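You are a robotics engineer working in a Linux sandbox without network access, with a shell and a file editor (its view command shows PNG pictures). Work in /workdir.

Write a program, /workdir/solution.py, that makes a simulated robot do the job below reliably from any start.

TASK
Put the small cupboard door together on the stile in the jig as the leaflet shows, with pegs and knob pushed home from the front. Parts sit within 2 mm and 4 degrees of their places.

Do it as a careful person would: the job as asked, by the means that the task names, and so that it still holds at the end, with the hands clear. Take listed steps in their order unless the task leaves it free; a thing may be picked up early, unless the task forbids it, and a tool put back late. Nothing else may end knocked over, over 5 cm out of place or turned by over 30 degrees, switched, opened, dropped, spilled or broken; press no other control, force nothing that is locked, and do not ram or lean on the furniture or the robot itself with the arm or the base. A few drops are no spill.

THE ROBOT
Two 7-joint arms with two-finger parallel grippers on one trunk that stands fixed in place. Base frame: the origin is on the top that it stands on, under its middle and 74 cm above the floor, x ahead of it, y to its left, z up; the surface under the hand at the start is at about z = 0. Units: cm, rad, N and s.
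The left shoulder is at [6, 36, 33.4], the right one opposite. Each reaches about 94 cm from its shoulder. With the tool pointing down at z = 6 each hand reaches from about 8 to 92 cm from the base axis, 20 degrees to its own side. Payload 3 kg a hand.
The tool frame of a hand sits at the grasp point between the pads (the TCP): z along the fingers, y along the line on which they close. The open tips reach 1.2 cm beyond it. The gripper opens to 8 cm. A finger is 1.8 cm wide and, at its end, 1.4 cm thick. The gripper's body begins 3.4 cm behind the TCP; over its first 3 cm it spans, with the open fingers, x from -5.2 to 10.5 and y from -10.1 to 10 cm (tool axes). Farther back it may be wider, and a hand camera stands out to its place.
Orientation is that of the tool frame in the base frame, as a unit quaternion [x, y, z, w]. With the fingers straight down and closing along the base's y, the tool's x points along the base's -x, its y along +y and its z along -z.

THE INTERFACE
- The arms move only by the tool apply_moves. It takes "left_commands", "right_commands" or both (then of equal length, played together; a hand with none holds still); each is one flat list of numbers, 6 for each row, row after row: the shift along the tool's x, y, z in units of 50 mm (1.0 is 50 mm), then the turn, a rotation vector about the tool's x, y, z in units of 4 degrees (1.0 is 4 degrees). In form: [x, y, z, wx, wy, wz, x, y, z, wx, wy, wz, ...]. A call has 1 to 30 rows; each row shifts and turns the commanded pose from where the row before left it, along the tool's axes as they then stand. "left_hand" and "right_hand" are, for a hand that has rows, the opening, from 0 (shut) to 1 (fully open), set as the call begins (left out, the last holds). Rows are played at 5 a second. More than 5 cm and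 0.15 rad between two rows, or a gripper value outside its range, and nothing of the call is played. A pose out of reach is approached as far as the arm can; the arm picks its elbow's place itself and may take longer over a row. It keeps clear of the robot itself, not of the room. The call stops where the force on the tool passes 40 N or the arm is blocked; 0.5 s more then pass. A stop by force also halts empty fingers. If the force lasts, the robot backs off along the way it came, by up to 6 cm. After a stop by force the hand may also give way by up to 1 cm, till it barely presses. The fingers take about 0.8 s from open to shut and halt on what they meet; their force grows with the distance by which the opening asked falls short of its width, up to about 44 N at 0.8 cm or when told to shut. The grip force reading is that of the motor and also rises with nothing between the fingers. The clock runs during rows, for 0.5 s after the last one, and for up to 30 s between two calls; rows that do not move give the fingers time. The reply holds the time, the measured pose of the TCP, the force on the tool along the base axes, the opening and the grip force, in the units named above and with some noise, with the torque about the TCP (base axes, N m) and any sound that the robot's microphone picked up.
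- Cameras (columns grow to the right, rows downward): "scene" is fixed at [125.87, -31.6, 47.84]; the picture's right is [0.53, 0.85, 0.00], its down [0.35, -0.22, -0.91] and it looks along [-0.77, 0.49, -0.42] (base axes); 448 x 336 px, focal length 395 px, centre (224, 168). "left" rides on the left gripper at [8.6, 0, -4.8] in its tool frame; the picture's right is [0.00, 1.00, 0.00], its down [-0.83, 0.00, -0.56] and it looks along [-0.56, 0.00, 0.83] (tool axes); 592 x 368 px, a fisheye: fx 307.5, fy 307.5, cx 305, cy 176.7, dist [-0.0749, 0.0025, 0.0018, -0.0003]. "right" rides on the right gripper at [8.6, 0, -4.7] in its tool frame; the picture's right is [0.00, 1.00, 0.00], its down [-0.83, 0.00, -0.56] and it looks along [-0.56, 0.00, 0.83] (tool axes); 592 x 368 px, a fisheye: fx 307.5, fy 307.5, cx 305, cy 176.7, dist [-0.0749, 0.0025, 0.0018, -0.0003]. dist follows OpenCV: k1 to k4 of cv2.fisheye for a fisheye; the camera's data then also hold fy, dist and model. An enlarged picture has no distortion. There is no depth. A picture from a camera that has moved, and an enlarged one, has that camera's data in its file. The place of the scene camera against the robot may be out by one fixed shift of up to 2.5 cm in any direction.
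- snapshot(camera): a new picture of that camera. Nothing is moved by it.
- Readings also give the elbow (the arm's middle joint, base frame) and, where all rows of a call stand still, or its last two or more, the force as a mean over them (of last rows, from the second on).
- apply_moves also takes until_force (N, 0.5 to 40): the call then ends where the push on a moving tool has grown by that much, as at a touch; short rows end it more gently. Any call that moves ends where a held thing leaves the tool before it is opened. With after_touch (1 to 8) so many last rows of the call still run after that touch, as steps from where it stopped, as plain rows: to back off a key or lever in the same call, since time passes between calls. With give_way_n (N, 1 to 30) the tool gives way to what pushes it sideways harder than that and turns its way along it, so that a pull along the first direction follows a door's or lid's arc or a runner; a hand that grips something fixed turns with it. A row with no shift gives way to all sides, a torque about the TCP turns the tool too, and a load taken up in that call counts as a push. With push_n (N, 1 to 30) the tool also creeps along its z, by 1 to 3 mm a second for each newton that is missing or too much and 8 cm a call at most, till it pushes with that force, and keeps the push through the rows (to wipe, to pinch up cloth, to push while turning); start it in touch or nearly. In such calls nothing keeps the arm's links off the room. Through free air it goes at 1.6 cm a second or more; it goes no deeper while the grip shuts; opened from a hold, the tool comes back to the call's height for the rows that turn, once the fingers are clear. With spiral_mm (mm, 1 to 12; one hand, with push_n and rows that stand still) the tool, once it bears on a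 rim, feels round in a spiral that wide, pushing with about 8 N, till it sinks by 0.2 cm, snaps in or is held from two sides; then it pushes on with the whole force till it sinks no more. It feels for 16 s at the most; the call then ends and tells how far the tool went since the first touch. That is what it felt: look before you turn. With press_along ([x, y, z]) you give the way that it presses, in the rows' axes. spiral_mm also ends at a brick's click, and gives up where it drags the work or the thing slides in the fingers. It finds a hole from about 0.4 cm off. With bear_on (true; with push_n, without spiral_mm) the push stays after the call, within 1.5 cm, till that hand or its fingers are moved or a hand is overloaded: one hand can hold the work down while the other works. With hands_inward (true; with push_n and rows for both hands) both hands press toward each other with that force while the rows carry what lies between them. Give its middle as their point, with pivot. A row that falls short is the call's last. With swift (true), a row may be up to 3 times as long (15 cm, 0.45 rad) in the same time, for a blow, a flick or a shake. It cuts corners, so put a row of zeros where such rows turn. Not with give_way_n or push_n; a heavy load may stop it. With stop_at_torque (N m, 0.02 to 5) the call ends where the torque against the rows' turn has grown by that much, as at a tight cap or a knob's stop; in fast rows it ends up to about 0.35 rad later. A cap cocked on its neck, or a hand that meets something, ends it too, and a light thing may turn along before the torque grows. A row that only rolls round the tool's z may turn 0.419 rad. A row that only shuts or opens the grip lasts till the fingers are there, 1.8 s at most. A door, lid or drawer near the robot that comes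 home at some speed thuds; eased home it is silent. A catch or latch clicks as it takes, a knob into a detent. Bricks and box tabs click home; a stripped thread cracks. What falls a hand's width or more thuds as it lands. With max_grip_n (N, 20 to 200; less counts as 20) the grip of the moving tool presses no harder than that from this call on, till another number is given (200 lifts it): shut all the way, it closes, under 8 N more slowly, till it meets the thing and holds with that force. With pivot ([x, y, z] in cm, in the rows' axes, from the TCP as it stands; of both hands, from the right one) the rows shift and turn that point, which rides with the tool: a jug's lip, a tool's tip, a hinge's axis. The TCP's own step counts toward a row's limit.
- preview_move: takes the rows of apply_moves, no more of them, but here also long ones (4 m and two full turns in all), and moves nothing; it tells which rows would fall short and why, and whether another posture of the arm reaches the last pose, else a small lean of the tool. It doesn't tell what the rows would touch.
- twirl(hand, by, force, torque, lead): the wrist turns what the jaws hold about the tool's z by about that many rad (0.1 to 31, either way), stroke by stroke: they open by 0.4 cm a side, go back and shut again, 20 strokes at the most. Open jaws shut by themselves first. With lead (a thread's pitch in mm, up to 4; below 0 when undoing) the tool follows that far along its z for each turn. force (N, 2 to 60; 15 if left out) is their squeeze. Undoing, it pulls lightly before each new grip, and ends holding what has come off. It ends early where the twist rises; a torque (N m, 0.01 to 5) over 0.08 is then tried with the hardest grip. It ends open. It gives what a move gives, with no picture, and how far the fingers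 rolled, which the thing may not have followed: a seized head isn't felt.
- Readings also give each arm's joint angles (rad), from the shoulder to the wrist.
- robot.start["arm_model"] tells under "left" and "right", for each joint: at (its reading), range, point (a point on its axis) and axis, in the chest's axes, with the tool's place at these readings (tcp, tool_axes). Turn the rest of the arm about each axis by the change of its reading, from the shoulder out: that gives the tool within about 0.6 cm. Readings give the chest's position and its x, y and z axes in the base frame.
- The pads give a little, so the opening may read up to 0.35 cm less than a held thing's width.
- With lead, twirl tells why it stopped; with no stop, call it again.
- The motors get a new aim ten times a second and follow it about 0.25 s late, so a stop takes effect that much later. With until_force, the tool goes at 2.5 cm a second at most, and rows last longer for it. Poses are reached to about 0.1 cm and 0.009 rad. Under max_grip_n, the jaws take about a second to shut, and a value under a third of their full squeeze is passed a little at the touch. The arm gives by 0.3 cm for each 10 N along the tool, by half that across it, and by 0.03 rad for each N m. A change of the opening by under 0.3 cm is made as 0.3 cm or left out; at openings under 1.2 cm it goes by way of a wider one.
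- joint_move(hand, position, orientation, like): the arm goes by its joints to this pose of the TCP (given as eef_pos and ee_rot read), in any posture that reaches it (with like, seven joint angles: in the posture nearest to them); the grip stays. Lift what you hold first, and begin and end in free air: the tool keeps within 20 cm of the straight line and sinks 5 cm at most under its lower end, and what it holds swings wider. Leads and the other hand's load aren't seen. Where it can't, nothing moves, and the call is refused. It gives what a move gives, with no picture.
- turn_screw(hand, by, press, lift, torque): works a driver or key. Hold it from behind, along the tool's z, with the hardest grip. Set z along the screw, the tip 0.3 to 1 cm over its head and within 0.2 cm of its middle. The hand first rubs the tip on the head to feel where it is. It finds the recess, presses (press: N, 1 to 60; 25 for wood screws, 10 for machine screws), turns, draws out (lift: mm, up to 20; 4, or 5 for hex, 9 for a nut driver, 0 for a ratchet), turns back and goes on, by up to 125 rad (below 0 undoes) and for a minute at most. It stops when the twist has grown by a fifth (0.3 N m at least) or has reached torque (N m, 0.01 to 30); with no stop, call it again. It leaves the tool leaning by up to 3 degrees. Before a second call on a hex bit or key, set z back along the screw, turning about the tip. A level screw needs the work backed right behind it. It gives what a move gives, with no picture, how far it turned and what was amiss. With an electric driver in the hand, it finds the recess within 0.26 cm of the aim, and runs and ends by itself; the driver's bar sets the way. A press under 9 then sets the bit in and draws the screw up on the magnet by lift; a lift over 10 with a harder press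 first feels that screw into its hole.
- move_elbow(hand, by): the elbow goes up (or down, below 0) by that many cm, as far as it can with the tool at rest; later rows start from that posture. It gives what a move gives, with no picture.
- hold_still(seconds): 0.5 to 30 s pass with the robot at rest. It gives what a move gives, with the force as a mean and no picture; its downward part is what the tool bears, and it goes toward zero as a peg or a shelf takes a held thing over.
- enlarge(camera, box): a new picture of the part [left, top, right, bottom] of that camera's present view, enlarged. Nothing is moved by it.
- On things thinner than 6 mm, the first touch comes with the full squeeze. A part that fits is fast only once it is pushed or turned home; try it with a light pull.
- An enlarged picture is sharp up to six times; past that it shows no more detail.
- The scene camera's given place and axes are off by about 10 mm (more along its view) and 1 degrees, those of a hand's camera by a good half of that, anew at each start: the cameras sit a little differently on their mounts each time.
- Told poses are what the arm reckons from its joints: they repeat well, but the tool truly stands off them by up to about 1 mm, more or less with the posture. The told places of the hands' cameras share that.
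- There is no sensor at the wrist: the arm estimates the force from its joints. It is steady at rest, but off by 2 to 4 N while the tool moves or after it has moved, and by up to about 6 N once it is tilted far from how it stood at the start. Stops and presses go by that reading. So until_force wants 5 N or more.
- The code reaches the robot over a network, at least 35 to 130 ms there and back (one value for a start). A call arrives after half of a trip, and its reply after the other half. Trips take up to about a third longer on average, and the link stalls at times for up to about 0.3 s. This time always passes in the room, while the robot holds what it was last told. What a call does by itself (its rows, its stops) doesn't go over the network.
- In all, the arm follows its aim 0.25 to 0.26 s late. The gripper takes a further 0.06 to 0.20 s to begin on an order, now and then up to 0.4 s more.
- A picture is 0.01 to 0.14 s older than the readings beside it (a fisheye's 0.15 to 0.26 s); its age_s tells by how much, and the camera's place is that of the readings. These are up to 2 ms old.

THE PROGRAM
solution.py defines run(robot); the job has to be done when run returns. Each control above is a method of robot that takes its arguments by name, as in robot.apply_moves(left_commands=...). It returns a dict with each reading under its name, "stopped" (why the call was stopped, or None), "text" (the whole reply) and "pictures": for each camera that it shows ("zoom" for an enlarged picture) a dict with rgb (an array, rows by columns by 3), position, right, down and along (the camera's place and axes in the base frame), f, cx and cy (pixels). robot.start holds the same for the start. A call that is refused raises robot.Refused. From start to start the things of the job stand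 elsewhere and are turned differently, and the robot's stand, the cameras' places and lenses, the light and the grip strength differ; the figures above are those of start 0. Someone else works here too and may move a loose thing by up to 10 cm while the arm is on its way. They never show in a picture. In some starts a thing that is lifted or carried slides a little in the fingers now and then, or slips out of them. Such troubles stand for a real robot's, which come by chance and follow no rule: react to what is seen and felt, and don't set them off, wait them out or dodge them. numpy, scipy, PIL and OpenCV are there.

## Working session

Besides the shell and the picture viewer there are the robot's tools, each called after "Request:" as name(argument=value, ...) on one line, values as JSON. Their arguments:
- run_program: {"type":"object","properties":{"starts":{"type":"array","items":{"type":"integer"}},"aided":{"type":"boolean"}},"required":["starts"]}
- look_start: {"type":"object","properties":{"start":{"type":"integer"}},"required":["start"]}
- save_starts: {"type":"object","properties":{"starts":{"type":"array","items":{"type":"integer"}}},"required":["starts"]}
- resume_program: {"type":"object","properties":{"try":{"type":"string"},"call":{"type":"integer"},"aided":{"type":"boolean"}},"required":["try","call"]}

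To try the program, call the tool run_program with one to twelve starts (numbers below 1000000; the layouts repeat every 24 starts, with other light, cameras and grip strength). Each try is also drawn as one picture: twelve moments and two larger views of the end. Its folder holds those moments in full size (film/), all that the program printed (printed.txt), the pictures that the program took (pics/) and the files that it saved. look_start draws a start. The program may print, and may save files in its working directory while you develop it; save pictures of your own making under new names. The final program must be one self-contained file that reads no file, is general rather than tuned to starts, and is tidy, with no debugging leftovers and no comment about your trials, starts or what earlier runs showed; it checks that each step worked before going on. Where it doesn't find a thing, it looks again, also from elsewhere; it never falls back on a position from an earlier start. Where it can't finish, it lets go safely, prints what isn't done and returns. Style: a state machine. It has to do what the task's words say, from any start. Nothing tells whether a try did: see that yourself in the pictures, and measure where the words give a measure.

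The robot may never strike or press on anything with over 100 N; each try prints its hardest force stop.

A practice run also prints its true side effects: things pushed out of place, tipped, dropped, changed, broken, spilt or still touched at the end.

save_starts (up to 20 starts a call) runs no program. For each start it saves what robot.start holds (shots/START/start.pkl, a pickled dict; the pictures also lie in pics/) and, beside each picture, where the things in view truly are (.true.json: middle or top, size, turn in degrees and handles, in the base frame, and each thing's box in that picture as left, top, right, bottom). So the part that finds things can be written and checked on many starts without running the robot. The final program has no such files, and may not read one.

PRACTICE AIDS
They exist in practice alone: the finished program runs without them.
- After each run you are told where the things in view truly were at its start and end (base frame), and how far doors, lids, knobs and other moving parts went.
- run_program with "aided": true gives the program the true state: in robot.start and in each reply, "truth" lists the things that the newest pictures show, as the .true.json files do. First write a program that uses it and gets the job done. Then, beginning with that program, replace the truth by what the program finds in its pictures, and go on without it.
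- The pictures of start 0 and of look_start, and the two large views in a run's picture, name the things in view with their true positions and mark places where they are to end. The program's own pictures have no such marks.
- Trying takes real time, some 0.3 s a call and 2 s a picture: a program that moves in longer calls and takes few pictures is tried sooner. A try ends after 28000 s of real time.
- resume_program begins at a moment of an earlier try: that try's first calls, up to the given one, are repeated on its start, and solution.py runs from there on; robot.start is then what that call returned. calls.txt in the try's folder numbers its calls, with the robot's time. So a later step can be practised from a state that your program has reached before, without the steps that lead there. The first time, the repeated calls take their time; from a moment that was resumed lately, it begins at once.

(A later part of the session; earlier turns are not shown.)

View /workdir/dev/m.png

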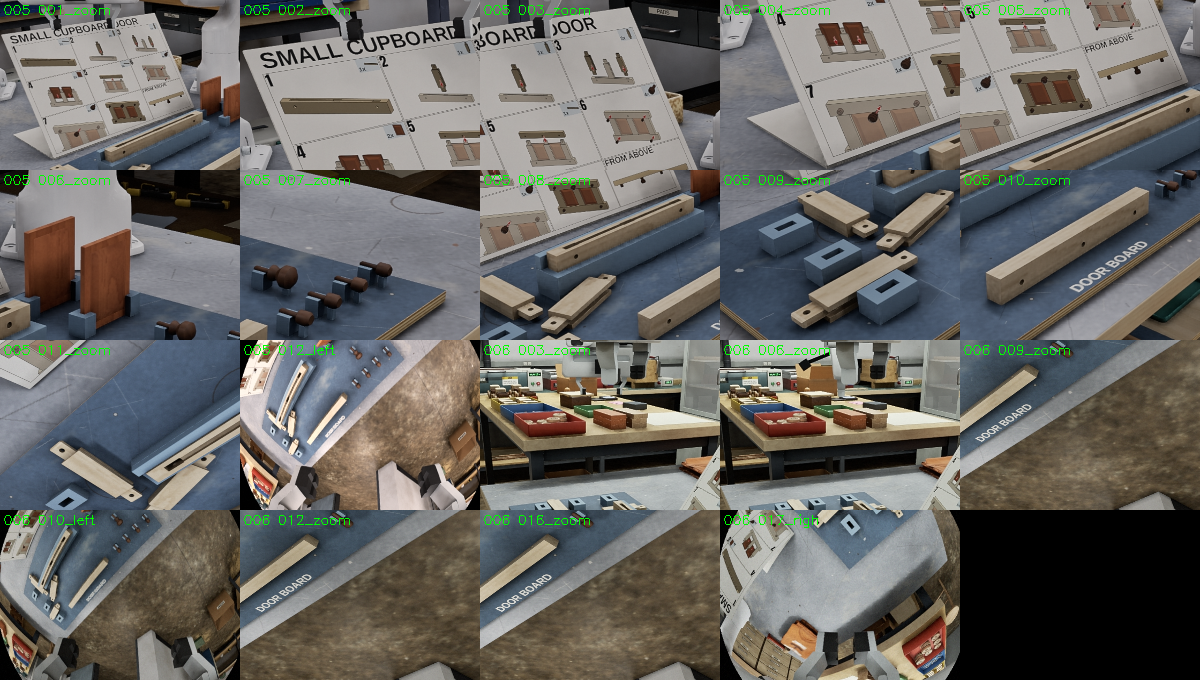

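View /workdir/runs/005_start2/pics/001_zoom.png

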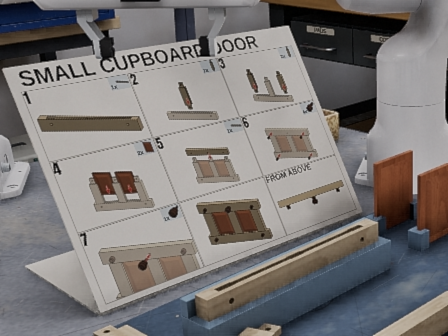

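Request:
run_program(starts=[100,101,102,103,104,105,106,107,108,109,110,111])

```text
start 100: the program ran to its end; ended at 1032 s after 651 calls; force stops 0; side effects: none; picture: runs/044_start100/film.png
truly, at the start (base frame, cm): knob stile middle [61.9, 29.3, 3.0], turned 135.0 degrees; end rail middle [74.3, 25.0, 2.4], turned -174.0 degrees; middle rail middle [48.7, 10.3, 4.4], turned -120.0 degrees; end rail middle [49.4, 8.8, 2.4], turned 55.0 degrees; cherry door panel middle [33.6, 36.4, 6.5], turned 135.0 degrees; cherry door panel middle [28.3, 31.1, 6.5], turned 135.0 degrees; walnut peg middle [48.9, 42.5, 3.2], turned 135.0 degrees; walnut peg middle [45.7, 45.7, 3.2], turned 135.0 degrees; walnut peg middle [42.5, 48.9, 3.2], turned 135.0 degrees; walnut peg middle [39.4, 52.1, 3.2], turned 135.0 degrees; walnut door knob middle [39.8, 42.6, 3.2], turned 135.0 degrees; hinge stile middle [50.6, 18.0, 6.0], turned 135.0 degrees; cupboard door leaflet middle [25.7, 3.0, 13.3], turned 144.0 degrees; door board middle [54.1, 21.6, 3.6], turned 135.0 degrees
truly, at the end (base frame, cm): knob stile middle [50.6, 18.0, 18.2], turned 135.0 degrees; end rail middle [57.7, 10.9, 12.1], turned 135.0 degrees; middle rail middle [50.6, 18.0, 12.1], turned -45.0 degrees; end rail middle [43.6, 25.1, 12.1], turned -45.0 degrees; cherry door panel middle [54.2, 14.5, 12.1], turned 135.0 degrees; cherry door panel middle [47.1, 21.5, 12.1], turned 135.0 degrees; walnut peg middle [58.2, 11.4, 17.9], turned 138.0 degrees; walnut peg middle [44.0, 25.6, 6.3], turned 136.0 degrees; walnut peg middle [58.2, 11.4, 6.3], turned 136.0 degrees; walnut peg middle [44.1, 25.6, 17.9], turned 138.0 degrees; walnut door knob middle [51.6, 18.9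, 17.9], turned 137.0 degrees; folded orange t-shirt middle [44.4, -51.8, 3.1], turned -44.0 degrees
The door is together.

start 101: the program ran to its end; ended at 1089 s after 687 calls; force stops 0; side effects: none; picture: runs/044_start101/film.png
truly, at the start (base frame, cm): knob stile middle [54.8, 8.1, 3.0], turned 135.0 degrees; end rail middle [40.2, -10.5, 2.4], turned 8.0 degrees; middle rail middle [64.7, -16.0, 5.0], turned -36.0 degrees; end rail middle [47.1, -20.7, 2.4], turned -153.0 degrees; cherry door panel middle [26.5, 15.2, 6.5], turned 135.0 degrees; cherry door panel middle [21.2, 9.9, 6.5], turned 135.0 degrees; walnut peg middle [41.8, 21.3, 3.2], turned 135.0 degrees; walnut peg middle [38.6, 24.5, 3.2], turned 135.0 degrees; walnut peg middle [35.5, 27.7, 3.2], turned 135.0 degrees; walnut peg middle [32.3, 30.9, 3.2], turned 135.0 degrees; walnut door knob middle [32.7, 21.4, 3.2], turned 135.0 degrees; hinge stile middle [43.5, -3.2, 6.0], turned 135.0 degrees; door board middle [47.0, 0.3, 3.6], turned 135.0 degrees
truly, at the end (base frame, cm): knob stile middle [43.5, -3.2, 18.2], turned 135.0 degrees; end rail middle [36.5, 3.9, 12.1], turned -45.0 degrees; middle rail middle [43.5, -3.2, 12.1], turned 135.0 degrees; end rail middle [50.6, -10.3, 12.1], turned 135.0 degrees; cherry door panel middle [47.1, -6.7, 12.1], turned 135.0 degrees; cherry door panel middle [40.0, 0.4, 12.1], turned -45.0 degrees; walnut peg middle [51.1, -9.8, 6.3], turned 136.0 degrees; walnut peg middle [51.1, -9.7, 17.9], turned 137.0 degrees; walnut peg middle [36.9, 4.4, 6.3], turned 136.0 degrees; walnut peg middle [37.0, 4.4, 17.9], turned 134.0 degrees; walnut door knob middle [44.4, -2.3, 17.8], turned 136.0 degrees; cupboard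 door leaflet middle [29.3, -30.1, 13.3], turned 129.0 degrees
The door is together.

start 102: the program ran to its end; ended at 968 s after 618 calls; force stops 0; side effects: none; picture: runs/044_start102/film.png
truly, at the start (base frame, cm): knob stile middle [54.8, 15.2, 3.0], turned 135.0 degrees; end rail middle [58.1, -4.7, 2.4], turned 1.0 degrees; middle rail middle [78.8, -9.8, 2.4], turned 9.0 degrees; end rail middle [64.9, -1.6, 2.4], turned 36.0 degrees; cherry door panel middle [26.5, 22.3, 6.5], turned 135.0 degrees; cherry door panel middle [21.2, 17.0, 6.5], turned 135.0 degrees; walnut peg middle [41.8, 28.4, 3.2], turned 135.0 degrees; walnut peg middle [38.7, 31.6, 3.2], turned 135.0 degrees; walnut peg middle [35.5, 34.7, 3.2], turned 135.0 degrees; walnut peg middle [32.3, 37.9, 3.2], turned 135.0 degrees; walnut door knob middle [32.7, 28.5, 3.2], turned 135.0 degrees; hinge stile middle [43.5, 3.9, 6.0], turned 135.0 degrees; door board middle [47.0, 7.4, 3.6], turned 135.0 degrees; cupboard door leaflet middle [24.4, -20.9, 13.3], turned 122.0 degrees
truly, at the end (base frame, cm): knob stile middle [43.5, 3.8, 18.2], turned 135.0 degrees; end rail middle [36.4, 10.9, 12.1], turned -45.0 degrees; middle rail middle [43.5, 3.8, 12.1], turned -45.0 degrees; end rail middle [50.6, -3.3, 12.1], turned 135.0 degrees; cherry door panel middle [47.0, 0.3, 12.1], turned 135.0 degrees; cherry door panel middle [40.0, 7.4, 12.1], turned 135.0 degrees; walnut peg middle [51.0, -2.7, 6.3], turned 136.0 degrees; walnut peg middle [51.1, -2.8, 17.9], turned 136.0 degrees; walnut peg middle [36.9, 11.4, 6.3], turned 136.0 degrees; walnut peg middle [36.9, 11.4, 17.9], turned 138.0 degrees; walnut door knob middle [44.4, 4.7, 17.8], turned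 135.0 degrees
The door is together.

start 103: the program ran to its end; ended at 1311 s after 776 calls; force stops 0; side effects: none; picture: runs/044_start103/film.png
truly, at the start (base frame, cm): knob stile middle [54.8, 8.1, 3.0], turned 135.0 degrees; end rail middle [67.9, -12.4, 8.3], turned 15.0 degrees; middle rail middle [70.4, -18.2, 2.4], turned 140.0 degrees; end rail middle [63.2, -6.1, 2.4], turned 49.0 degrees; cherry door panel middle [26.5, 15.2, 6.5], turned 135.0 degrees; cherry door panel middle [21.2, 9.9, 6.5], turned 135.0 degrees; walnut peg middle [41.8, 21.3, 3.2], turned 135.0 degrees; walnut peg middle [38.6, 24.5, 3.2], turned 135.0 degrees; walnut peg middle [35.5, 27.7, 3.2], turned 135.0 degrees; walnut peg middle [32.3, 30.9, 3.2], turned 135.0 degrees; walnut door knob middle [32.7, 21.4, 3.2], turned 135.0 degrees; hinge stile middle [43.5, -3.2, 6.0], turned 135.0 degrees; door board middle [47.0, 0.4, 3.6], turned 135.0 degrees; cupboard door leaflet middle [27.3, -22.1, 13.3], turned 134.0 degrees
truly, at the end (base frame, cm): knob stile middle [43.5, -3.1, 18.2], turned 135.0 degrees; end rail middle [50.6, -10.2, 12.1], turned 135.0 degrees; middle rail middle [43.5, -3.2, 12.1], turned 135.0 degrees; end rail middle [36.5, 3.9, 12.1], turned -45.0 degrees; cherry door panel middle [47.1, -6.7, 12.1], turned 135.0 degrees; cherry door panel middle [40.0, 0.3, 12.1], turned 135.0 degrees; walnut peg middle [51.1, -9.8, 6.3], turned 136.0 degrees; walnut peg middle [37.0, 4.4, 6.3], turned 136.0 degrees; walnut peg middle [51.1, -9.7, 17.9], turned 136.0 degrees; walnut peg middle [37.0, 4.4, 17.9], turned 136.0 degrees; walnut door knob middle [44.5, -2.2, 17.8], turned 136.0 degrees
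The door is together.

start 104: the program ran to its end; ended at 1132 s after 712 calls; force stops 0; side effects: none; picture: runs/044_start104/film.png
truly, at the start (base frame, cm): knob stile middle [51.3, 4.6, 3.0], turned 135.0 degrees; end rail middle [59.0, -24.4, 2.4], turned -140.0 degrees; middle rail middle [41.0, -19.0, 2.4], turned 17.0 degrees; end rail middle [70.9, -10.6, 2.4], turned -118.0 degrees; cherry door panel middle [23.0, 11.7, 6.5], turned 135.0 degrees; cherry door panel middle [17.7, 6.4, 6.5], turned 135.0 degrees; walnut peg middle [38.3, 17.8, 3.2], turned 135.0 degrees; walnut peg middle [35.1, 21.0, 3.2], turned 135.0 degrees; walnut peg middle [31.9, 24.1, 3.2], turned 135.0 degrees; walnut peg middle [28.7, 27.3, 3.2], turned 135.0 degrees; walnut door knob middle [29.2, 17.9, 3.2], turned 135.0 degrees; hinge stile middle [40.0, -6.7, 6.0], turned 135.0 degrees; door board middle [43.5, -3.2, 3.6], turned 135.0 degrees; cupboard door leaflet middle [20.2, -21.9, 13.3], turned 136.0 degrees
truly, at the end (base frame, cm): knob stile middle [40.0, -6.7, 18.2], turned 135.0 degrees; end rail middle [32.9, 0.4, 12.1], turned -45.0 degrees; middle rail middle [40.0, -6.7, 12.1], turned -45.0 degrees; end rail middle [47.1, -13.8, 12.1], turned 135.0 degrees; cherry door panel middle [36.4, -3.1, 12.1], turned 135.0 degrees; cherry door panel middle [43.5, -10.2, 12.1], turned 135.0 degrees; walnut peg middle [47.5, -13.3, 6.3], turned 135.0 degrees; walnut peg middle [33.4, 0.8, 6.3], turned 136.0 degrees; walnut peg middle [33.4, 0.9, 17.9], turned 136.0 degrees; walnut peg middle [47.6, -13.2, 17.9], turned 138.0 degrees; walnut door knob middle [40.9, -5.7, 17.8], turned 136.0 degrees
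The door is together.

start 105: the program ran to its end; ended at 1127 s after 696 calls; force stops 0; side effects: none; picture: runs/044_start105/film.png
truly, at the start (base frame, cm): knob stile middle [54.8, 8.1, 3.0], turned 135.0 degrees; end rail middle [49.9, -23.5, 2.4], turned 9.0 degrees; middle rail middle [40.9, -11.7, 2.4], turned 43.0 degrees; end rail middle [72.0, -21.2, 2.4], turned -75.0 degrees; cherry door panel middle [26.5, 15.2, 6.5], turned 135.0 degrees; cherry door panel middle [21.2, 9.9, 6.5], turned 135.0 degrees; walnut peg middle [41.8, 21.3, 3.2], turned 135.0 degrees; walnut peg middle [38.6, 24.5, 3.2], turned 135.0 degrees; walnut peg middle [35.5, 27.7, 3.2], turned 135.0 degrees; walnut peg middle [32.3, 30.9, 3.2], turned 135.0 degrees; walnut door knob middle [32.7, 21.4, 3.2], turned 135.0 degrees; hinge stile middle [43.5, -3.2, 6.0], turned 135.0 degrees; door board middle [47.0, 0.3, 3.6], turned 135.0 degrees
truly, at the end (base frame, cm): knob stile middle [43.5, -3.2, 18.2], turned 135.0 degrees; end rail middle [50.6, -10.2, 12.1], turned 135.0 degrees; middle rail middle [43.5, -3.2, 12.1], turned 135.0 degrees; end rail middle [36.4, 3.9, 12.1], turned -45.0 degrees; cherry door panel middle [47.0, -6.7, 12.1], turned 135.0 degrees; cherry door panel middle [40.0, 0.4, 12.1], turned 135.0 degrees; walnut peg middle [51.1, -9.8, 6.3], turned 135.0 degrees; walnut peg middle [51.1, -9.7, 17.9], turned 139.0 degrees; walnut peg middle [36.9, 4.4, 6.3], turned 136.0 degrees; walnut peg middle [36.9, 4.3, 17.9], turned 136.0 degrees; walnut door knob middle [44.4, -2.3, 17.8], turned 136.0 degrees; cupboard door leaflet middle [26.9, -29.9, 13.3], turned 137.0 degrees
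The door is together.

start 106: the program ran to its end; ended at 1184 s after 764 calls; force stops 0; side effects: none; picture: runs/044_start106/film.png
truly, at the start (base frame, cm): knob stile middle [54.8, 8.1, 3.0], turned 135.0 degrees; end rail middle [74.2, -16.8, 2.4], turned -66.0 degrees; middle rail middle [60.4, -6.9, 2.4], turned 65.0 degrees; end rail middle [81.2, -10.3, 2.4], turned -120.0 degrees; cherry door panel middle [26.5, 15.2, 6.5], turned 135.0 degrees; cherry door panel middle [21.2, 9.9, 6.5], turned 135.0 degrees; walnut peg middle [41.8, 21.3, 3.2], turned 135.0 degrees; walnut peg middle [38.6, 24.5, 3.2], turned 135.0 degrees; walnut peg middle [35.5, 27.7, 3.2], turned 135.0 degrees; walnut peg middle [32.3, 30.9, 3.2], turned 135.0 degrees; walnut door knob middle [32.7, 21.4, 3.2], turned 135.0 degrees; hinge stile middle [43.5, -3.2, 6.0], turned 135.0 degrees; door board middle [47.0, 0.4, 3.6], turned 135.0 degrees; cupboard door leaflet middle [19.2, -20.2, 13.3], turned 133.0 degrees
truly, at the end (base frame, cm): knob stile middle [43.5, -3.1, 18.2], turned 135.0 degrees; end rail middle [36.4, 4.0, 12.1], turned -45.0 degrees; middle rail middle [43.5, -3.1, 12.1], turned -45.0 degrees; end rail middle [50.6, -10.2, 12.1], turned 135.0 degrees; cherry door panel middle [47.0, -6.6, 12.1], turned 135.0 degrees; cherry door panel middle [39.9, 0.4, 12.1], turned 135.0 degrees; walnut peg middle [51.1, -9.8, 6.3], turned 136.0 degrees; walnut peg middle [36.9, 4.4, 6.3], turned 136.0 degrees; walnut peg middle [51.0, -9.7, 17.9], turned 136.0 degrees; walnut peg middle [36.9, 4.4, 17.9], turned 136.0 degrees; walnut door knob middle [44.4, -2.2, 17.8], turned 136.0 degrees
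The door is together.

start 107: the program ran to its end; ended at 1046 s after 623 calls; force stops 0; side effects: none; picture: runs/044_start107/film.png
truly, at the start (base frame, cm): knob stile middle [61.9, 29.3, 3.0], turned 135.0 degrees; end rail middle [47.7, 12.2, 2.4], turned -125.0 degrees; middle rail middle [74.5, 9.9, 8.3], turned 167.0 degrees; end rail middle [68.4, 16.9, 2.4], turned 55.0 degrees; cherry door panel middle [33.6, 36.4, 6.5], turned 135.0 degrees; cherry door panel middle [28.3, 31.1, 6.5], turned 135.0 degrees; walnut peg middle [48.9, 42.5, 3.2], turned 135.0 degrees; walnut peg middle [45.7, 45.7, 3.2], turned 135.0 degrees; walnut peg middle [42.5, 48.9, 3.2], turned 135.0 degrees; walnut peg middle [39.4, 52.1, 3.2], turned 135.0 degrees; walnut door knob middle [39.8, 42.6, 3.2], turned 135.0 degrees; hinge stile middle [50.6, 18.0, 6.0], turned 135.0 degrees; door board middle [54.1, 21.6, 3.6], turned 135.0 degrees; cupboard door leaflet middle [26.7, 1.9, 13.3], turned 129.0 degrees
truly, at the end (base frame, cm): knob stile middle [50.6, 18.0, 18.2], turned 135.0 degrees; end rail middle [57.7, 11.0, 12.1], turned 135.0 degrees; middle rail middle [50.6, 18.0, 12.1], turned 135.0 degrees; end rail middle [43.5, 25.1, 12.1], turned -45.0 degrees; cherry door panel middle [54.1, 14.5, 12.1], turned 135.0 degrees; cherry door panel middle [47.0, 21.6, 12.1], turned 135.0 degrees; walnut peg middle [58.1, 11.4, 6.3], turned 136.0 degrees; walnut peg middle [58.2, 11.4, 17.9], turned 138.0 degrees; walnut peg middle [44.1, 25.5, 17.9], turned 138.0 degrees; walnut peg middle [44.0, 25.6, 6.3], turned 136.0 degrees; walnut door knob middle [51.5, 18.9, 17.8], turned 138.0 degrees; folded orange t-shirt middle [44.4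, -51.8, 3.1], turned -44.0 degrees
The door is together.

start 108: the program ran to its end; ended at 921 s after 595 calls; force stops 0; side effects: none; picture: runs/044_start108/film.png
truly, at the start (base frame, cm): knob stile middle [54.8, 15.2, 3.0], turned 135.0 degrees; end rail middle [70.2, 3.5, 2.4], turned 95.0 degrees; middle rail middle [72.8, -2.3, 5.0], turned 151.0 degrees; end rail middle [55.9, -20.7, 2.4], turned 79.0 degrees; cherry door panel middle [26.5, 22.3, 6.5], turned 135.0 degrees; cherry door panel middle [21.2, 17.0, 6.5], turned 135.0 degrees; walnut peg middle [41.8, 28.4, 3.2], turned 135.0 degrees; walnut peg middle [38.7, 31.6, 3.2], turned 135.0 degrees; walnut peg middle [35.5, 34.7, 3.2], turned 135.0 degrees; walnut peg middle [32.3, 37.9, 3.2], turned 135.0 degrees; walnut door knob middle [32.7, 28.5, 3.2], turned 135.0 degrees; hinge stile middle [43.5, 3.9, 6.0], turned 135.0 degrees; door board middle [47.0, 7.4, 3.6], turned 135.0 degrees
truly, at the end (base frame, cm): knob stile middle [43.6, 3.9, 18.2], turned 135.0 degrees; end rail middle [36.5, 10.9, 12.1], turned -45.0 degrees; middle rail middle [43.6, 3.9, 12.1], turned -45.0 degrees; end rail middle [50.6, -3.2, 12.1], turned 135.0 degrees; cherry door panel middle [47.1, 0.3, 12.1], turned 135.0 degrees; cherry door panel middle [40.0, 7.4, 12.1], turned 135.0 degrees; walnut peg middle [51.1, -2.7, 6.3], turned 136.0 degrees; walnut peg middle [37.0, 11.4, 6.3], turned 136.0 degrees; walnut peg middle [51.2, -2.7, 17.9], turned 136.0 degrees; walnut peg middle [37.0, 11.4, 17.9], turned 138.0 degrees; walnut door knob middle [44.5, 4.8, 17.8], turned 136.0 degrees
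The door is together.

start 109: the program ran to its end; ended at 1087 s after 682 calls; force stops 0; side effects: none; picture: runs/044_start109/film.png
truly, at the start (base frame, cm): knob stile middle [54.8, 15.2, 3.0], turned 135.0 degrees; end rail middle [38.7, -8.0, 2.4], turned 15.0 degrees; middle rail middle [68.7, -19.1, 2.4], turned 74.0 degrees; end rail middle [70.9, 7.0, 8.3], turned -91.0 degrees; cherry door panel middle [26.5, 22.3, 6.5], turned 135.0 degrees; cherry door panel middle [21.2, 17.0, 6.5], turned 135.0 degrees; walnut peg middle [41.8, 28.4, 3.2], turned 135.0 degrees; walnut peg middle [38.7, 31.6, 3.2], turned 135.0 degrees; walnut peg middle [35.5, 34.7, 3.2], turned 135.0 degrees; walnut peg middle [32.3, 37.9, 3.2], turned 135.0 degrees; walnut door knob middle [32.7, 28.5, 3.2], turned 135.0 degrees; hinge stile middle [43.5, 3.9, 6.0], turned 135.0 degrees; door board middle [47.0, 7.4, 3.6], turned 135.0 degrees; cupboard door leaflet middle [27.4, -24.9, 13.3], turned 123.0 degrees
truly, at the end (base frame, cm): knob stile middle [43.6, 3.9, 18.2], turned 135.0 degrees; end rail middle [36.5, 10.9, 12.1], turned -45.0 degrees; middle rail middle [43.6, 3.9, 12.1], turned 135.0 degrees; end rail middle [50.6, -3.2, 12.1], turned 135.0 degrees; cherry door panel middle [47.1, 0.3, 12.1], turned 135.0 degrees; cherry door panel middle [40.1, 7.4, 12.1], turned 135.0 degrees; walnut peg middle [51.1, -2.7, 6.3], turned 136.0 degrees; walnut peg middle [37.0, 11.4, 6.3], turned 136.0 degrees; walnut peg middle [57.7, 5.6, 2.1], turned 142.0 degrees; walnut peg middle [51.1, -2.7, 17.9], turned 137.0 degrees; walnut door knob middle [32.6, 28.5, 3.2], turned 139.0 degrees
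Not done: peg, knob (no hand can get at the peg)

start 110: the program ran to its end; ended at 946 s after 615 calls; force stops 0; side effects: none; picture: runs/044_start110/film.png
truly, at the start (base frame, cm): knob stile middle [54.8, 15.2, 3.0], turned 135.0 degrees; end rail middle [66.3, 12.2, 2.4], turned 31.0 degrees; middle rail middle [52.7, -18.5, 2.4], turned -121.0 degrees; end rail middle [33.8, -2.2, 2.4], turned -121.0 degrees; cherry door panel middle [26.5, 22.3, 6.5], turned 135.0 degrees; cherry door panel middle [21.2, 17.0, 6.5], turned 135.0 degrees; walnut peg middle [41.8, 28.4, 3.2], turned 135.0 degrees; walnut peg middle [38.6, 31.6, 3.2], turned 135.0 degrees; walnut peg middle [35.5, 34.8, 3.2], turned 135.0 degrees; walnut peg middle [32.3, 37.9, 3.2], turned 135.0 degrees; walnut door knob middle [32.7, 28.5, 3.2], turned 135.0 degrees; hinge stile middle [43.5, 3.9, 6.0], turned 135.0 degrees; door board middle [47.0, 7.4, 3.6], turned 135.0 degrees
truly, at the end (base frame, cm): knob stile middle [43.6, 3.8, 18.2], turned 135.0 degrees; end rail middle [36.5, 10.9, 12.1], turned -45.0 degrees; middle rail middle [43.5, 3.8, 12.1], turned -45.0 degrees; end rail middle [50.6, -3.2, 12.1], turned 135.0 degrees; cherry door panel middle [47.1, 0.3, 12.1], turned 135.0 degrees; cherry door panel middle [40.0, 7.4, 12.1], turned 135.0 degrees; walnut peg middle [37.0, 11.4, 6.3], turned 136.0 degrees; walnut peg middle [51.1, -2.7, 6.3], turned 136.0 degrees; walnut peg middle [51.2, -2.7, 17.9], turned 136.0 degrees; walnut peg middle [37.0, 11.4, 17.9], turned 138.0 degrees; walnut door knob middle [44.5, 4.7, 17.9], turned 136.0 degrees
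The door is together.

start 111: the program ran to its end; ended at 1047 s after 653 calls; force stops 0; side effects: none; picture: runs/044_start111/film.png
truly, at the start (base frame, cm): knob stile middle [54.8, 15.2, 3.0], turned 135.0 degrees; end rail middle [60.0, -6.4, 2.4], turned -174.0 degrees; middle rail middle [80.9, -6.8, 2.4], turned 47.0 degrees; end rail middle [49.5, -16.3, 2.4], turned -171.0 degrees; cherry door panel middle [26.5, 22.3, 6.5], turned 135.0 degrees; cherry door panel middle [21.2, 17.0, 6.5], turned 135.0 degrees; walnut peg middle [41.8, 28.4, 3.2], turned 135.0 degrees; walnut peg middle [38.6, 31.6, 3.2], turned 135.0 degrees; walnut peg middle [35.5, 34.8, 3.2], turned 135.0 degrees; walnut peg middle [32.3, 37.9, 3.2], turned 135.0 degrees; walnut door knob middle [32.7, 28.5, 3.2], turned 135.0 degrees; hinge stile middle [43.5, 3.9, 6.0], turned 135.0 degrees; door board middle [47.0, 7.4, 3.6], turned 135.0 degrees; cupboard door leaflet middle [25.7, -26.2, 13.3], turned 147.0 degrees
truly, at the end (base frame, cm): knob stile middle [43.5, 3.9, 18.2], turned 135.0 degrees; end rail middle [36.4, 11.0, 12.1], turned -45.0 degrees; middle rail middle [43.5, 3.9, 12.1], turned 135.0 degrees; end rail middle [50.6, -3.2, 12.1], turned 135.0 degrees; cherry door panel middle [47.1, 0.3, 12.1], turned 135.0 degrees; cherry door panel middle [40.0, 7.4, 12.1], turned -45.0 degrees; walnut peg middle [36.9, 11.5, 6.3], turned 136.0 degrees; walnut peg middle [51.1, -2.7, 6.3], turned 136.0 degrees; walnut peg middle [51.0, -2.7, 17.9], turned 136.0 degrees; walnut peg middle [36.9, 11.5, 17.9], turned 138.0 degrees; walnut door knob middle [44.5, 4.8, 17.9], turned 135.0 degrees
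The door is together.
```

View /workdir/runs/044_start109/film.png

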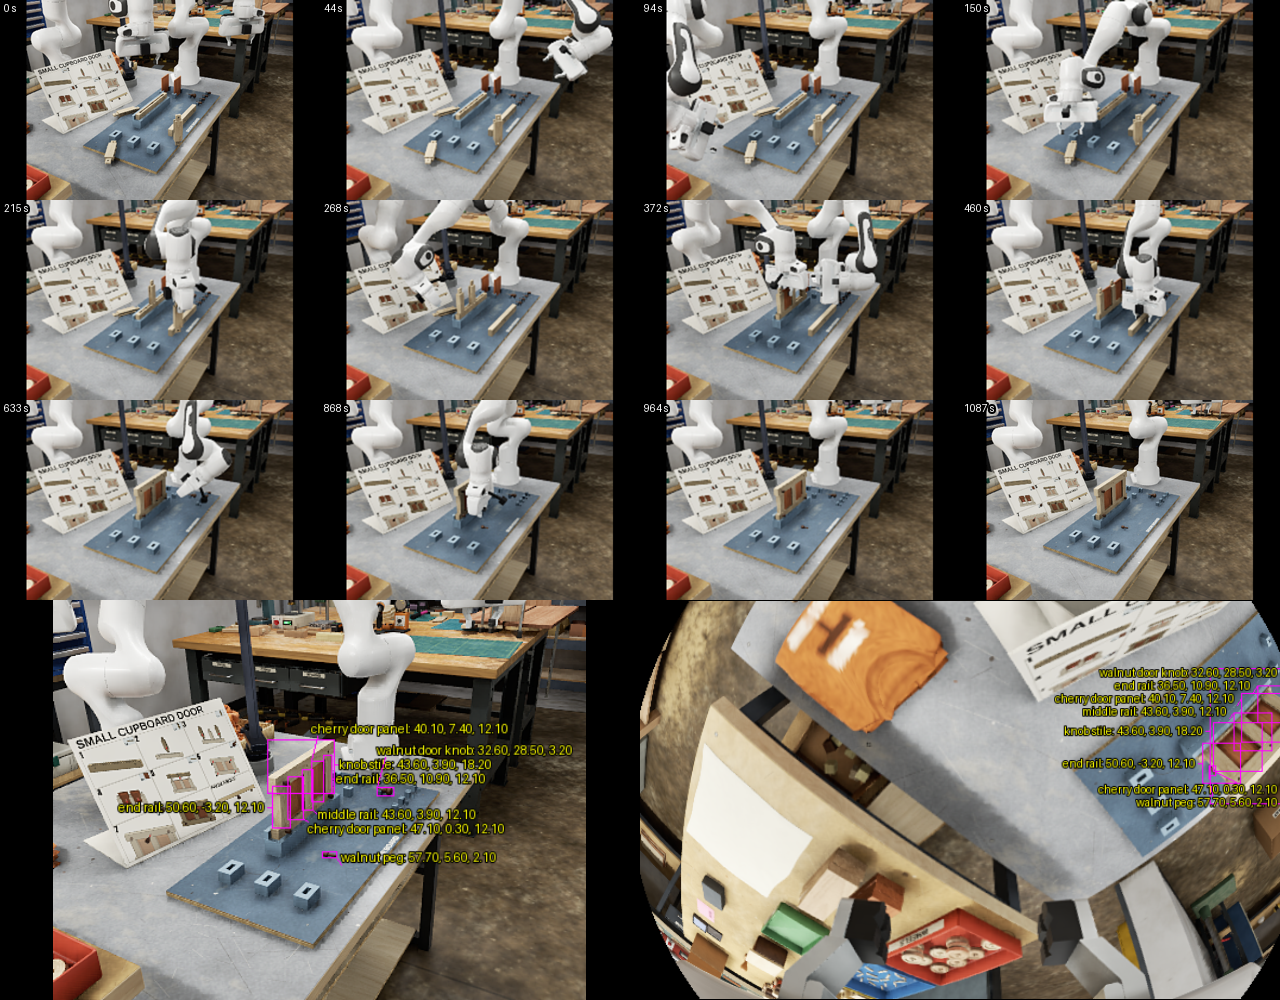

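```bash
cd /workdir && cp solution.py dev/solution_044.py && rm -rf src_044 && cp -r src src_044; ls runs/044_start109 | head; wc -l runs/044_start109/calls.txt; sed -n '430,690p' runs/044_start109/calls.txt | cut -c1-150 | grep -v "hold_still\|enlarge" | head -200
```

```text
calls.txt
film
film.png
pics
printed.txt
solution.py
682 runs/044_start109/calls.txt
431 699.2 s joint_move
434 705.2 s joint_move
437 710.0 s joint_move
439 715.2 s joint_move
442 720.5 s joint_move
445 727.6 s joint_move
448 731.8 s joint_move
451 735.6 s joint_move
456 746.5 s apply_moves
457 750.7 s joint_move
461 753.8 s apply_moves
462 755.8 s apply_moves
463 756.9 s apply_moves
464 758.9 s apply_moves
465 761.1 s joint_move
467 763.3 s apply_moves
468 768.6 s joint_move
469 770.4 s joint_move
470 771.3 s joint_move
475 776.2 s apply_moves
479 778.2 s apply_moves
480 779.7 s apply_moves
481 783.1 s apply_moves
482 783.8 s apply_moves
486 787.0 s apply_moves
487 788.0 s apply_moves
488 789.5 s apply_moves
490 791.1 s apply_moves
491 794.4 s joint_move
493 798.3 s joint_move
497 801.3 s apply_moves
498 803.5 s apply_moves
499 809.0 s apply_moves
501 811.2 s apply_moves
502 812.7 s apply_moves
504 814.8 s joint_move
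509 820.3 s apply_moves
510 823.3 s joint_move
512 827.2 s joint_move
516 830.8 s apply_moves
517 832.8 s apply_moves
519 835.3 s apply_moves
520 838.6 s apply_moves
521 841.3 s joint_move
524 844.0 s apply_moves
525 846.7 s joint_move
529 850.2 s apply_moves
530 852.4 s apply_moves
532 854.9 s apply_moves
533 858.2 s apply_moves
534 860.9 s joint_move
537 864.0 s apply_moves
538 866.7 s joint_move
542 870.1 s apply_moves
543 872.4 s apply_moves
545 874.9 s apply_moves
546 878.2 s apply_moves
547 880.9 s joint_move
550 883.7 s apply_moves
551 886.4 s joint_move
555 889.9 s apply_moves
556 891.8 s apply_moves
558 894.3 s apply_moves
559 897.6 s apply_moves
560 900.4 s joint_move
563 903.1 s apply_moves
564 905.9 s joint_move
568 909.8 s apply_moves
569 911.9 s apply_moves
571 914.4 s apply_moves
572 917.6 s apply_moves
573 920.4 s joint_move
576 923.8 s apply_moves
577 926.5 s joint_move
581 930.3 s apply_moves
582 932.4 s apply_moves
584 934.9 s apply_moves
585 938.2 s apply_moves
586 940.9 s joint_move
589 943.8 s apply_moves
590 946.5 s joint_move
594 950.2 s apply_moves
595 952.3 s apply_moves
597 954.8 s apply_moves
598 958.2 s apply_moves
599 960.9 s joint_move
602 964.4 s apply_moves
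603 967.1 s joint_move
607 970.8 s apply_moves
608 972.9 s apply_moves
610 975.4 s apply_moves
611 978.7 s apply_moves
612 981.4 s joint_move
615 984.8 s apply_moves
616 987.5 s joint_move
620 991.5 s apply_moves
621 993.7 s apply_moves
623 996.2 s apply_moves
624 999.5 s apply_moves
625 1002.2 s joint_move
628 1005.5 s apply_moves
629 1008.1 s joint_move
633 1011.6 s apply_moves
634 1013.8 s apply_moves
636 1016.3 s apply_moves
637 1019.5 s apply_moves
638 1022.2 s joint_move
641 1024.9 s apply_moves
642 1027.6 s joint_move
646 1031.1 s apply_moves
647 1033.2 s apply_moves
649 1035.7 s apply_moves
650 1039.1 s apply_moves
651 1041.8 s joint_move
654 1045.0 s apply_moves
655 1047.7 s joint_move
659 1051.2 s apply_moves
660 1053.3 s apply_moves
662 1055.8 s apply_moves
663 1059.1 s apply_moves
664 1061.8 s joint_move
667 1064.7 s apply_moves
668 1067.5 s joint_move
672 1071.0 s apply_moves
673 1073.0 s apply_moves
675 1075.4 s apply_moves
676 1078.8 s apply_moves
677 1081.4 s joint_move
```

```bash
cd /workdir && ls runs/044_start109/pics | grep png | wc -l; ls runs/044_start109/pics | grep png | tail -75 | tr '\n' ' '; cat runs/044_start109/pics/$(ls runs/044_start109/pics | grep json | tail -3 | head -1); sed -n '395,460p' runs/044_start109/calls.txt | tr '\n' ';'
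```

```text
218
440_zoom.png 444_zoom.png 445_zoom.png 446_zoom.png 455_zoom.png 456_zoom.png 470_zoom.png 473_zoom.png 476_zoom.png 480_zoom.png 485_zoom.png 488_zoom.png 491_zoom.png 494_zoom.png 497_zoom.png 498_zoom.png 499_zoom.png 504_zoom.png 505_zoom.png 517_zoom.png 518_zoom.png 519_zoom.png 521_zoom.png 522_zoom.png 523_zoom.png 529_zoom.png 530_zoom.png 531_zoom.png 535_zoom.png 541_zoom.png 542_zoom.png 549_zoom.png 552_zoom.png 553_zoom.png 554_zoom.png 561_zoom.png 562_zoom.png 570_zoom.png 574_zoom.png 575_zoom.png 583_zoom.png 587_zoom.png 589_zoom.png 597_zoom.png 601_zoom.png 602_zoom.png 610_zoom.png 614_zoom.png 615_zoom.png 624_zoom.png 628_zoom.png 629_zoom.png 637_zoom.png 641_zoom.png 642_zoom.png 650_zoom.png 655_zoom.png 656_zoom.png 664_zoom.png 668_zoom.png 669_zoom.png 677_zoom.png 681_zoom.png 682_zoom.png 691_zoom.png 695_zoom.png 696_zoom.png 704_zoom.png 708_zoom.png 709_zoom.png 717_zoom.png 722_zoom.png 723_zoom.png 731_zoom.png 733_zoom.png {"position": [157.88, -23.37, 67.62], "right": [0.2749, 0.9615, 0.0], "down": [0.4315, -0.1234, -0.8936], "along": [-0.8592, 0.2457, -0.4488], "f": 2769.5, "cx": 176.0, "cy": -108.0, "age_s": 0.033}395 642.4 s apply_moves;396 643.5 s apply_moves;397 645.0 s apply_moves;398 645.1 s enlarge;399 648.0 s joint_move;400 649.9 s joint_move;401 651.2 s hold_still;402 651.2 s enlarge;403 651.3 s enlarge;404 653.1 s enlarge;405 656.3 s apply_moves;406 659.2 s joint_move;407 660.4 s hold_still;408 663.8 s joint_move;409 666.4 s joint_move;410 667.3 s joint_move;411 668.6 s hold_still;412 668.6 s enlarge;413 668.7 s enlarge;414 670.8 s apply_moves;415 672.8 s apply_moves;416 673.9 s apply_moves;417 675.7 s apply_moves;418 677.6 s joint_move;419 678.9 s hold_still;420 679.8 s apply_moves;421 681.3 s hold_still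;422 684.1 s joint_move;423 686.8 s joint_move;424 688.1 s hold_still;425 690.9 s joint_move;426 692.1 s hold_still;427 692.1 s enlarge;428 694.4 s joint_move;429 695.6 s hold_still;430 695.7 s enlarge;431 699.2 s joint_move;432 700.5 s hold_still;433 700.5 s enlarge;434 705.2 s joint_move;435 706.5 s hold_still;436 706.5 s enlarge;437 710.0 s joint_move;438 711.3 s hold_still;439 715.2 s joint_move;440 716.4 s hold_still;441 716.5 s enlarge;442 720.5 s joint_move;443 721.8 s hold_still;444 721.8 s enlarge;445 727.6 s joint_move;446 728.9 s hold_still;447 728.9 s enlarge;448 731.8 s joint_move;449 733.0 s hold_still;450 733.0 s enlarge;451 735.6 s joint_move;452 736.9 s hold_still;453 736.9 s enlarge;454 737.0 s enlarge;455 743.4 s enlarge;456 746.5 s apply_moves;457 750.7 s joint_move;458 751.9 s hold_still;459 752.0 s enlarge;460 752.0 s enlarge;
```

```bash
cd /workdir && python3 - <<'E'
import cv2,glob,numpy as np,json
ids=[541,542,549,552,553,554,561,562,570,574,575,583,587,589,601,614,628,641,655,722]
ims=[]
for i in ids:
    f=f'runs/044_start109/pics/{i}_zoom.png'; j=json.load(open(f[:-3]+'json'))
    im=cv2.resize(cv2.imread(f),(250,200)); cv2.putText(im,str(i),(3,14),0,.45,(0,255,0),1); ims.append(im); print(i,j['position'],j['along'],j['right'])
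cv2.imwrite('dev/m.png',np.vstack([np.hstack(ims[i:i+5]) for i in range(0,len(ims),5)]))
E
```

```text
541 [57.04, -8.81, 29.75] [-0.401, 0.3967, -0.8258] [-0.7049, -0.7094, 0.0016]
542 [157.88, -23.37, 67.62] [-0.8592, 0.2457, -0.4488] [0.2749, 0.9615, 0.0]
549 [157.88, -23.37, 67.62] [-0.8592, 0.2457, -0.4488] [0.2749, 0.9615, 0.0]
552 [58.9, -6.2, 27.96] [-0.6082, 0.3576, -0.7087] [-0.5546, -0.8302, 0.057]
553 [157.88, -23.37, 67.62] [-0.8592, 0.2457, -0.4488] [0.2749, 0.9615, 0.0]
554 [157.88, -23.37, 67.62] [-0.8592, 0.2457, -0.4488] [0.2749, 0.9615, 0.0]
561 [62.32, 11.75, 14.54] [-0.3641, -0.4662, -0.8062] [0.7907, -0.6123, -0.0029]
562 [157.88, -23.37, 67.62] [-0.8592, 0.2457, -0.4488] [0.2749, 0.9615, 0.0]
570 [157.88, -23.37, 67.62] [-0.8592, 0.2457, -0.4488] [0.2749, 0.9615, 0.0]
574 [62.15, 11.42, 14.69] [-0.3555, -0.443, -0.8231] [0.7861, -0.6179, -0.0069]
575 [157.88, -23.37, 67.62] [-0.8592, 0.2457, -0.4488] [0.2749, 0.9615, 0.0]
583 [157.88, -23.37, 67.62] [-0.8592, 0.2457, -0.4488] [0.2749, 0.9615, 0.0]
587 [62.86, 11.27, 15.01] [-0.3845, -0.4113, -0.8264] [0.786, -0.6153, -0.0595]
589 [157.88, -23.37, 67.62] [-0.8592, 0.2457, -0.4488] [0.2749, 0.9615, 0.0]
601 [62.33, 11.25, 14.69] [-0.3712, -0.4345, -0.8206] [0.788, -0.6149, -0.0309]
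614 [62.1, 11.39, 14.73] [-0.3562, -0.4415, -0.8235] [0.7869, -0.617, -0.0096]
628 [62.73, 11.44, 14.96] [-0.3772, -0.4253, -0.8227] [0.7876, -0.6147, -0.0433]
641 [62.17, 11.29, 14.8] [-0.3572, -0.4354, -0.8263] [0.7868, -0.6171, -0.0149]
655 [62.67, 11.4, 14.93] [-0.3759, -0.4242, -0.8238] [0.7857, -0.6172, -0.0407]
722 [62.31, 11.2, 14.77] [-0.3669, -0.4275, -0.8262] [0.7889, -0.6137, -0.0328]
```

View /workdir/dev/m.png

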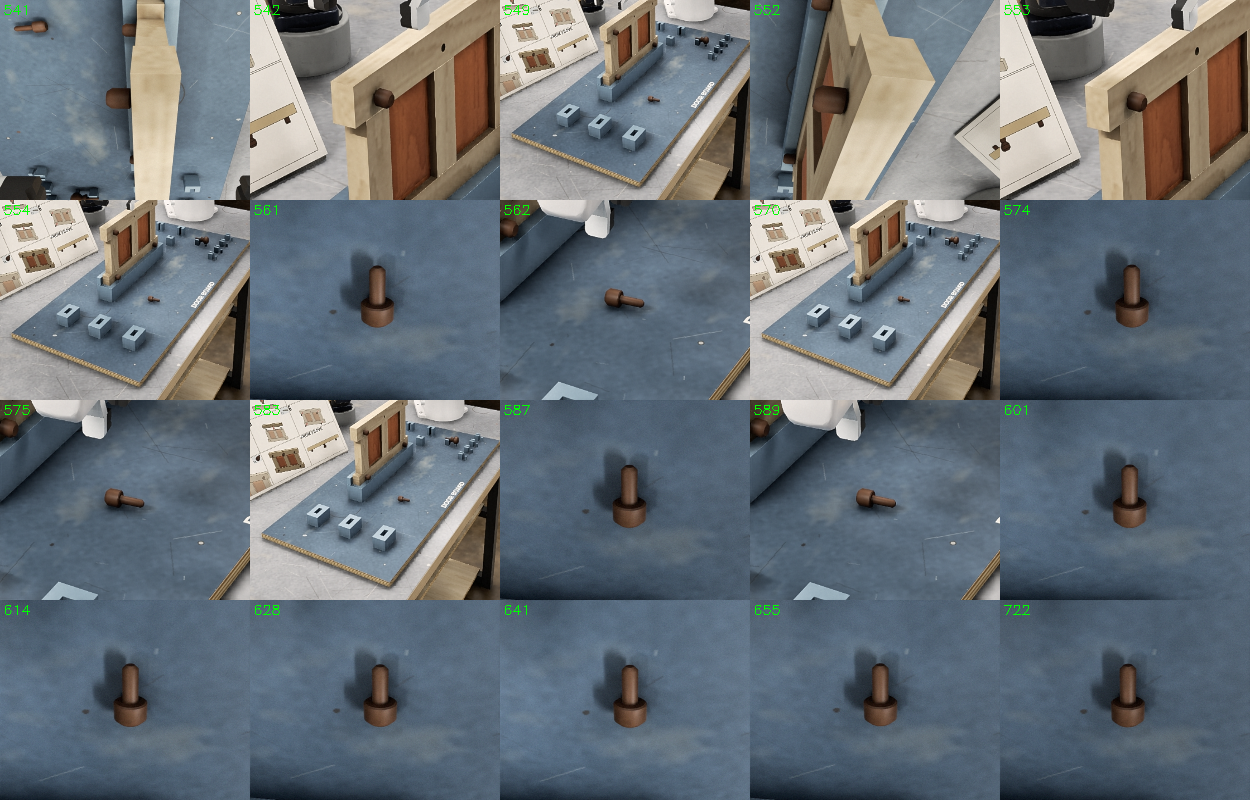

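```bash
cd /workdir && cat > solution.py <<'E'
def run(robot):
    print(robot.start.get("text"))
    print({k: v for k, v in robot.start.items() if k not in ("pictures", "text", "arm_model", "truth")})
    robot.enlarge(camera="scene", box=[150, 120, 330, 280])
    robot.snapshot(camera="left")
    robot.snapshot(camera="right")
    robot.snapshot(camera="scene")
E
```

```text
(no output)
```

Request:
resume_program(try="044_start109", call=530, aided=true)

```text
start 109: the program ran to its end; ended at 853 s after 4 calls; force stops 0; side effects: door knob stile is still touched; picture: runs/045_start109/film.png
truly, at the start (base frame, cm): knob stile middle [54.8, 15.2, 3.0], turned 135.0 degrees; end rail middle [38.7, -8.0, 2.4], turned 15.0 degrees; middle rail middle [68.7, -19.1, 2.4], turned 74.0 degrees; end rail middle [70.9, 7.0, 8.3], turned -91.0 degrees; cherry door panel middle [26.5, 22.3, 6.5], turned 135.0 degrees; cherry door panel middle [21.2, 17.0, 6.5], turned 135.0 degrees; walnut peg middle [41.8, 28.4, 3.2], turned 135.0 degrees; walnut peg middle [38.7, 31.6, 3.2], turned 135.0 degrees; walnut peg middle [35.5, 34.7, 3.2], turned 135.0 degrees; walnut peg middle [32.3, 37.9, 3.2], turned 135.0 degrees; walnut door knob middle [32.7, 28.5, 3.2], turned 135.0 degrees; hinge stile middle [43.5, 3.9, 6.0], turned 135.0 degrees; door board middle [47.0, 7.4, 3.6], turned 135.0 degrees; cupboard door leaflet middle [27.4, -24.9, 13.3], turned 123.0 degrees
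truly, at the end (base frame, cm): knob stile middle [43.5, 3.8, 18.2], turned 135.0 degrees; end rail middle [36.4, 10.9, 12.1], turned -45.0 degrees; middle rail middle [43.5, 3.8, 12.1], turned 135.0 degrees; end rail middle [50.6, -3.3, 12.1], turned 135.0 degrees; cherry door panel middle [47.1, 0.3, 12.1], turned 135.0 degrees; cherry door panel middle [40.0, 7.4, 12.1], turned 135.0 degrees; walnut peg middle [51.1, -2.8, 6.3], turned 136.0 degrees; walnut peg middle [36.9, 11.4, 6.3], turned 136.0 degrees; walnut peg middle [57.7, 5.6, 2.1], turned 142.0 degrees; walnut peg middle [51.1, -2.7, 17.9], turned 136.0 degrees; walnut door knob middle [32.6, 28.5, 3.2], turned 139.0 degrees; door board middle [47.0, 7.4, 3.6], turned 135.0 degrees; hinge stile middle [43.5, 3.8, 6.0], turned 135.0 degrees; cupboard door leaflet middle [27.4, -24.9, 13.3], turned 123.0 degrees
time: 852.4
left_eef_pos: [57.24, 4.23, 3.87]
left_ee_rot: [0.899, 0.437, -0.008, -0.017]
left_wrist_force: [-0.5, 0.6, 0.0]
left_ft_torque: [-0.04, 0.03, 0.18]
left_finger_gap: 3.5
left_gripper_force: 0.1
left_joint angles: [0.457, 0.648, 0.098, 1.962, -0.117, 0.574, -1.604]
left_elbow: [28.6, 24.01, 53.7]
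right_eef_pos: [38.97, -48.59, 45.96]
right_ee_rot: [-0.002, 1.0, 0.0, 0.002]
right_wrist_force: [0.2, -0.3, 0.7]
right_ft_torque: [0.04, 0.06, 0.06]
right_finger_gap: 5.17
right_gripper_force: 0.0
right_joint angles: [-0.368, -0.654, 0.002, 2.358, 0.002, 1.436, -0.37]
right_elbow: [-5.81, -31.4, 63.51]
left joints allow a turn about the tool's z of: [2.618, -4.363]
the left forearm leant on something, up to 46 N
chest position: [-0.0, -0.0, 33.4]
chest axes: [[1.0, -0.0001, 0.0001], [0.0001, 1.0, 0.0], [-0.0001, 0.0, 1.0]]
hardest press of base, trunk or arm so far: 46 N
stops so far: 2
stopped in row 7 (left hand): the arm was blocked (forearm on something outside); the commanded pose is now the measured one
{'stopped': 'stopped in row 7 (left hand): the arm was blocked (forearm on something outside); the commanded pose is now the measured one', 'time': 852.4, 'left_eef_pos': [57.24, 4.23, 3.87], 'left_ee_rot': [0.899, 0.437, -0.008, -0.017], 'left_wrist_force': [-0.5, 0.6, 0.0], 'left_ft_torque': [-0.04, 0.03, 0.18], 'left_finger_gap': 3.5, 'left_gripper_force': 0.1, 'left_joint angles': [0.457, 0.648, 0.098, 1.962, -0.117, 0.574, -1.604], 'left_elbow': [28.6, 24.01, 53.7], 'right_eef_pos': [38.97, -48.59, 45.96], 'right_ee_rot': [-0.002, 1.0, 0.0, 0.002], 'right_wrist_force': [0.2, -0.3, 0.7], 'right_ft_torque': [0.04, 0.06, 0.06], 'right_finger_gap': 5.17, 'right_gripper_force': 0.0, 'right_joint angles': [-0.368, -0.654, 0.002, 2.358, 0.002, 1.436, -0.37], 'right_elbow': [-5.81, -31.4, 63.51], "left joints allow a turn about the tool's z of": [2.618, -4.363], 'the left forearm leant on something, up to 46 N': '', 'chest position': [-0.0, -0.0, 33.4], 'chest axes': [[1.0, -0.0001, 0.0001], [0.0001, 1.0, 0.0], [-0.0001, 0.0, 1.0]], 'hardest press of base, trunk or arm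 so far': '46 N', 'stops so far': 2, 'stopped in row 7 (left hand)': 'the arm was blocked (forearm on something outside); the commanded pose is now the measured one'}
```

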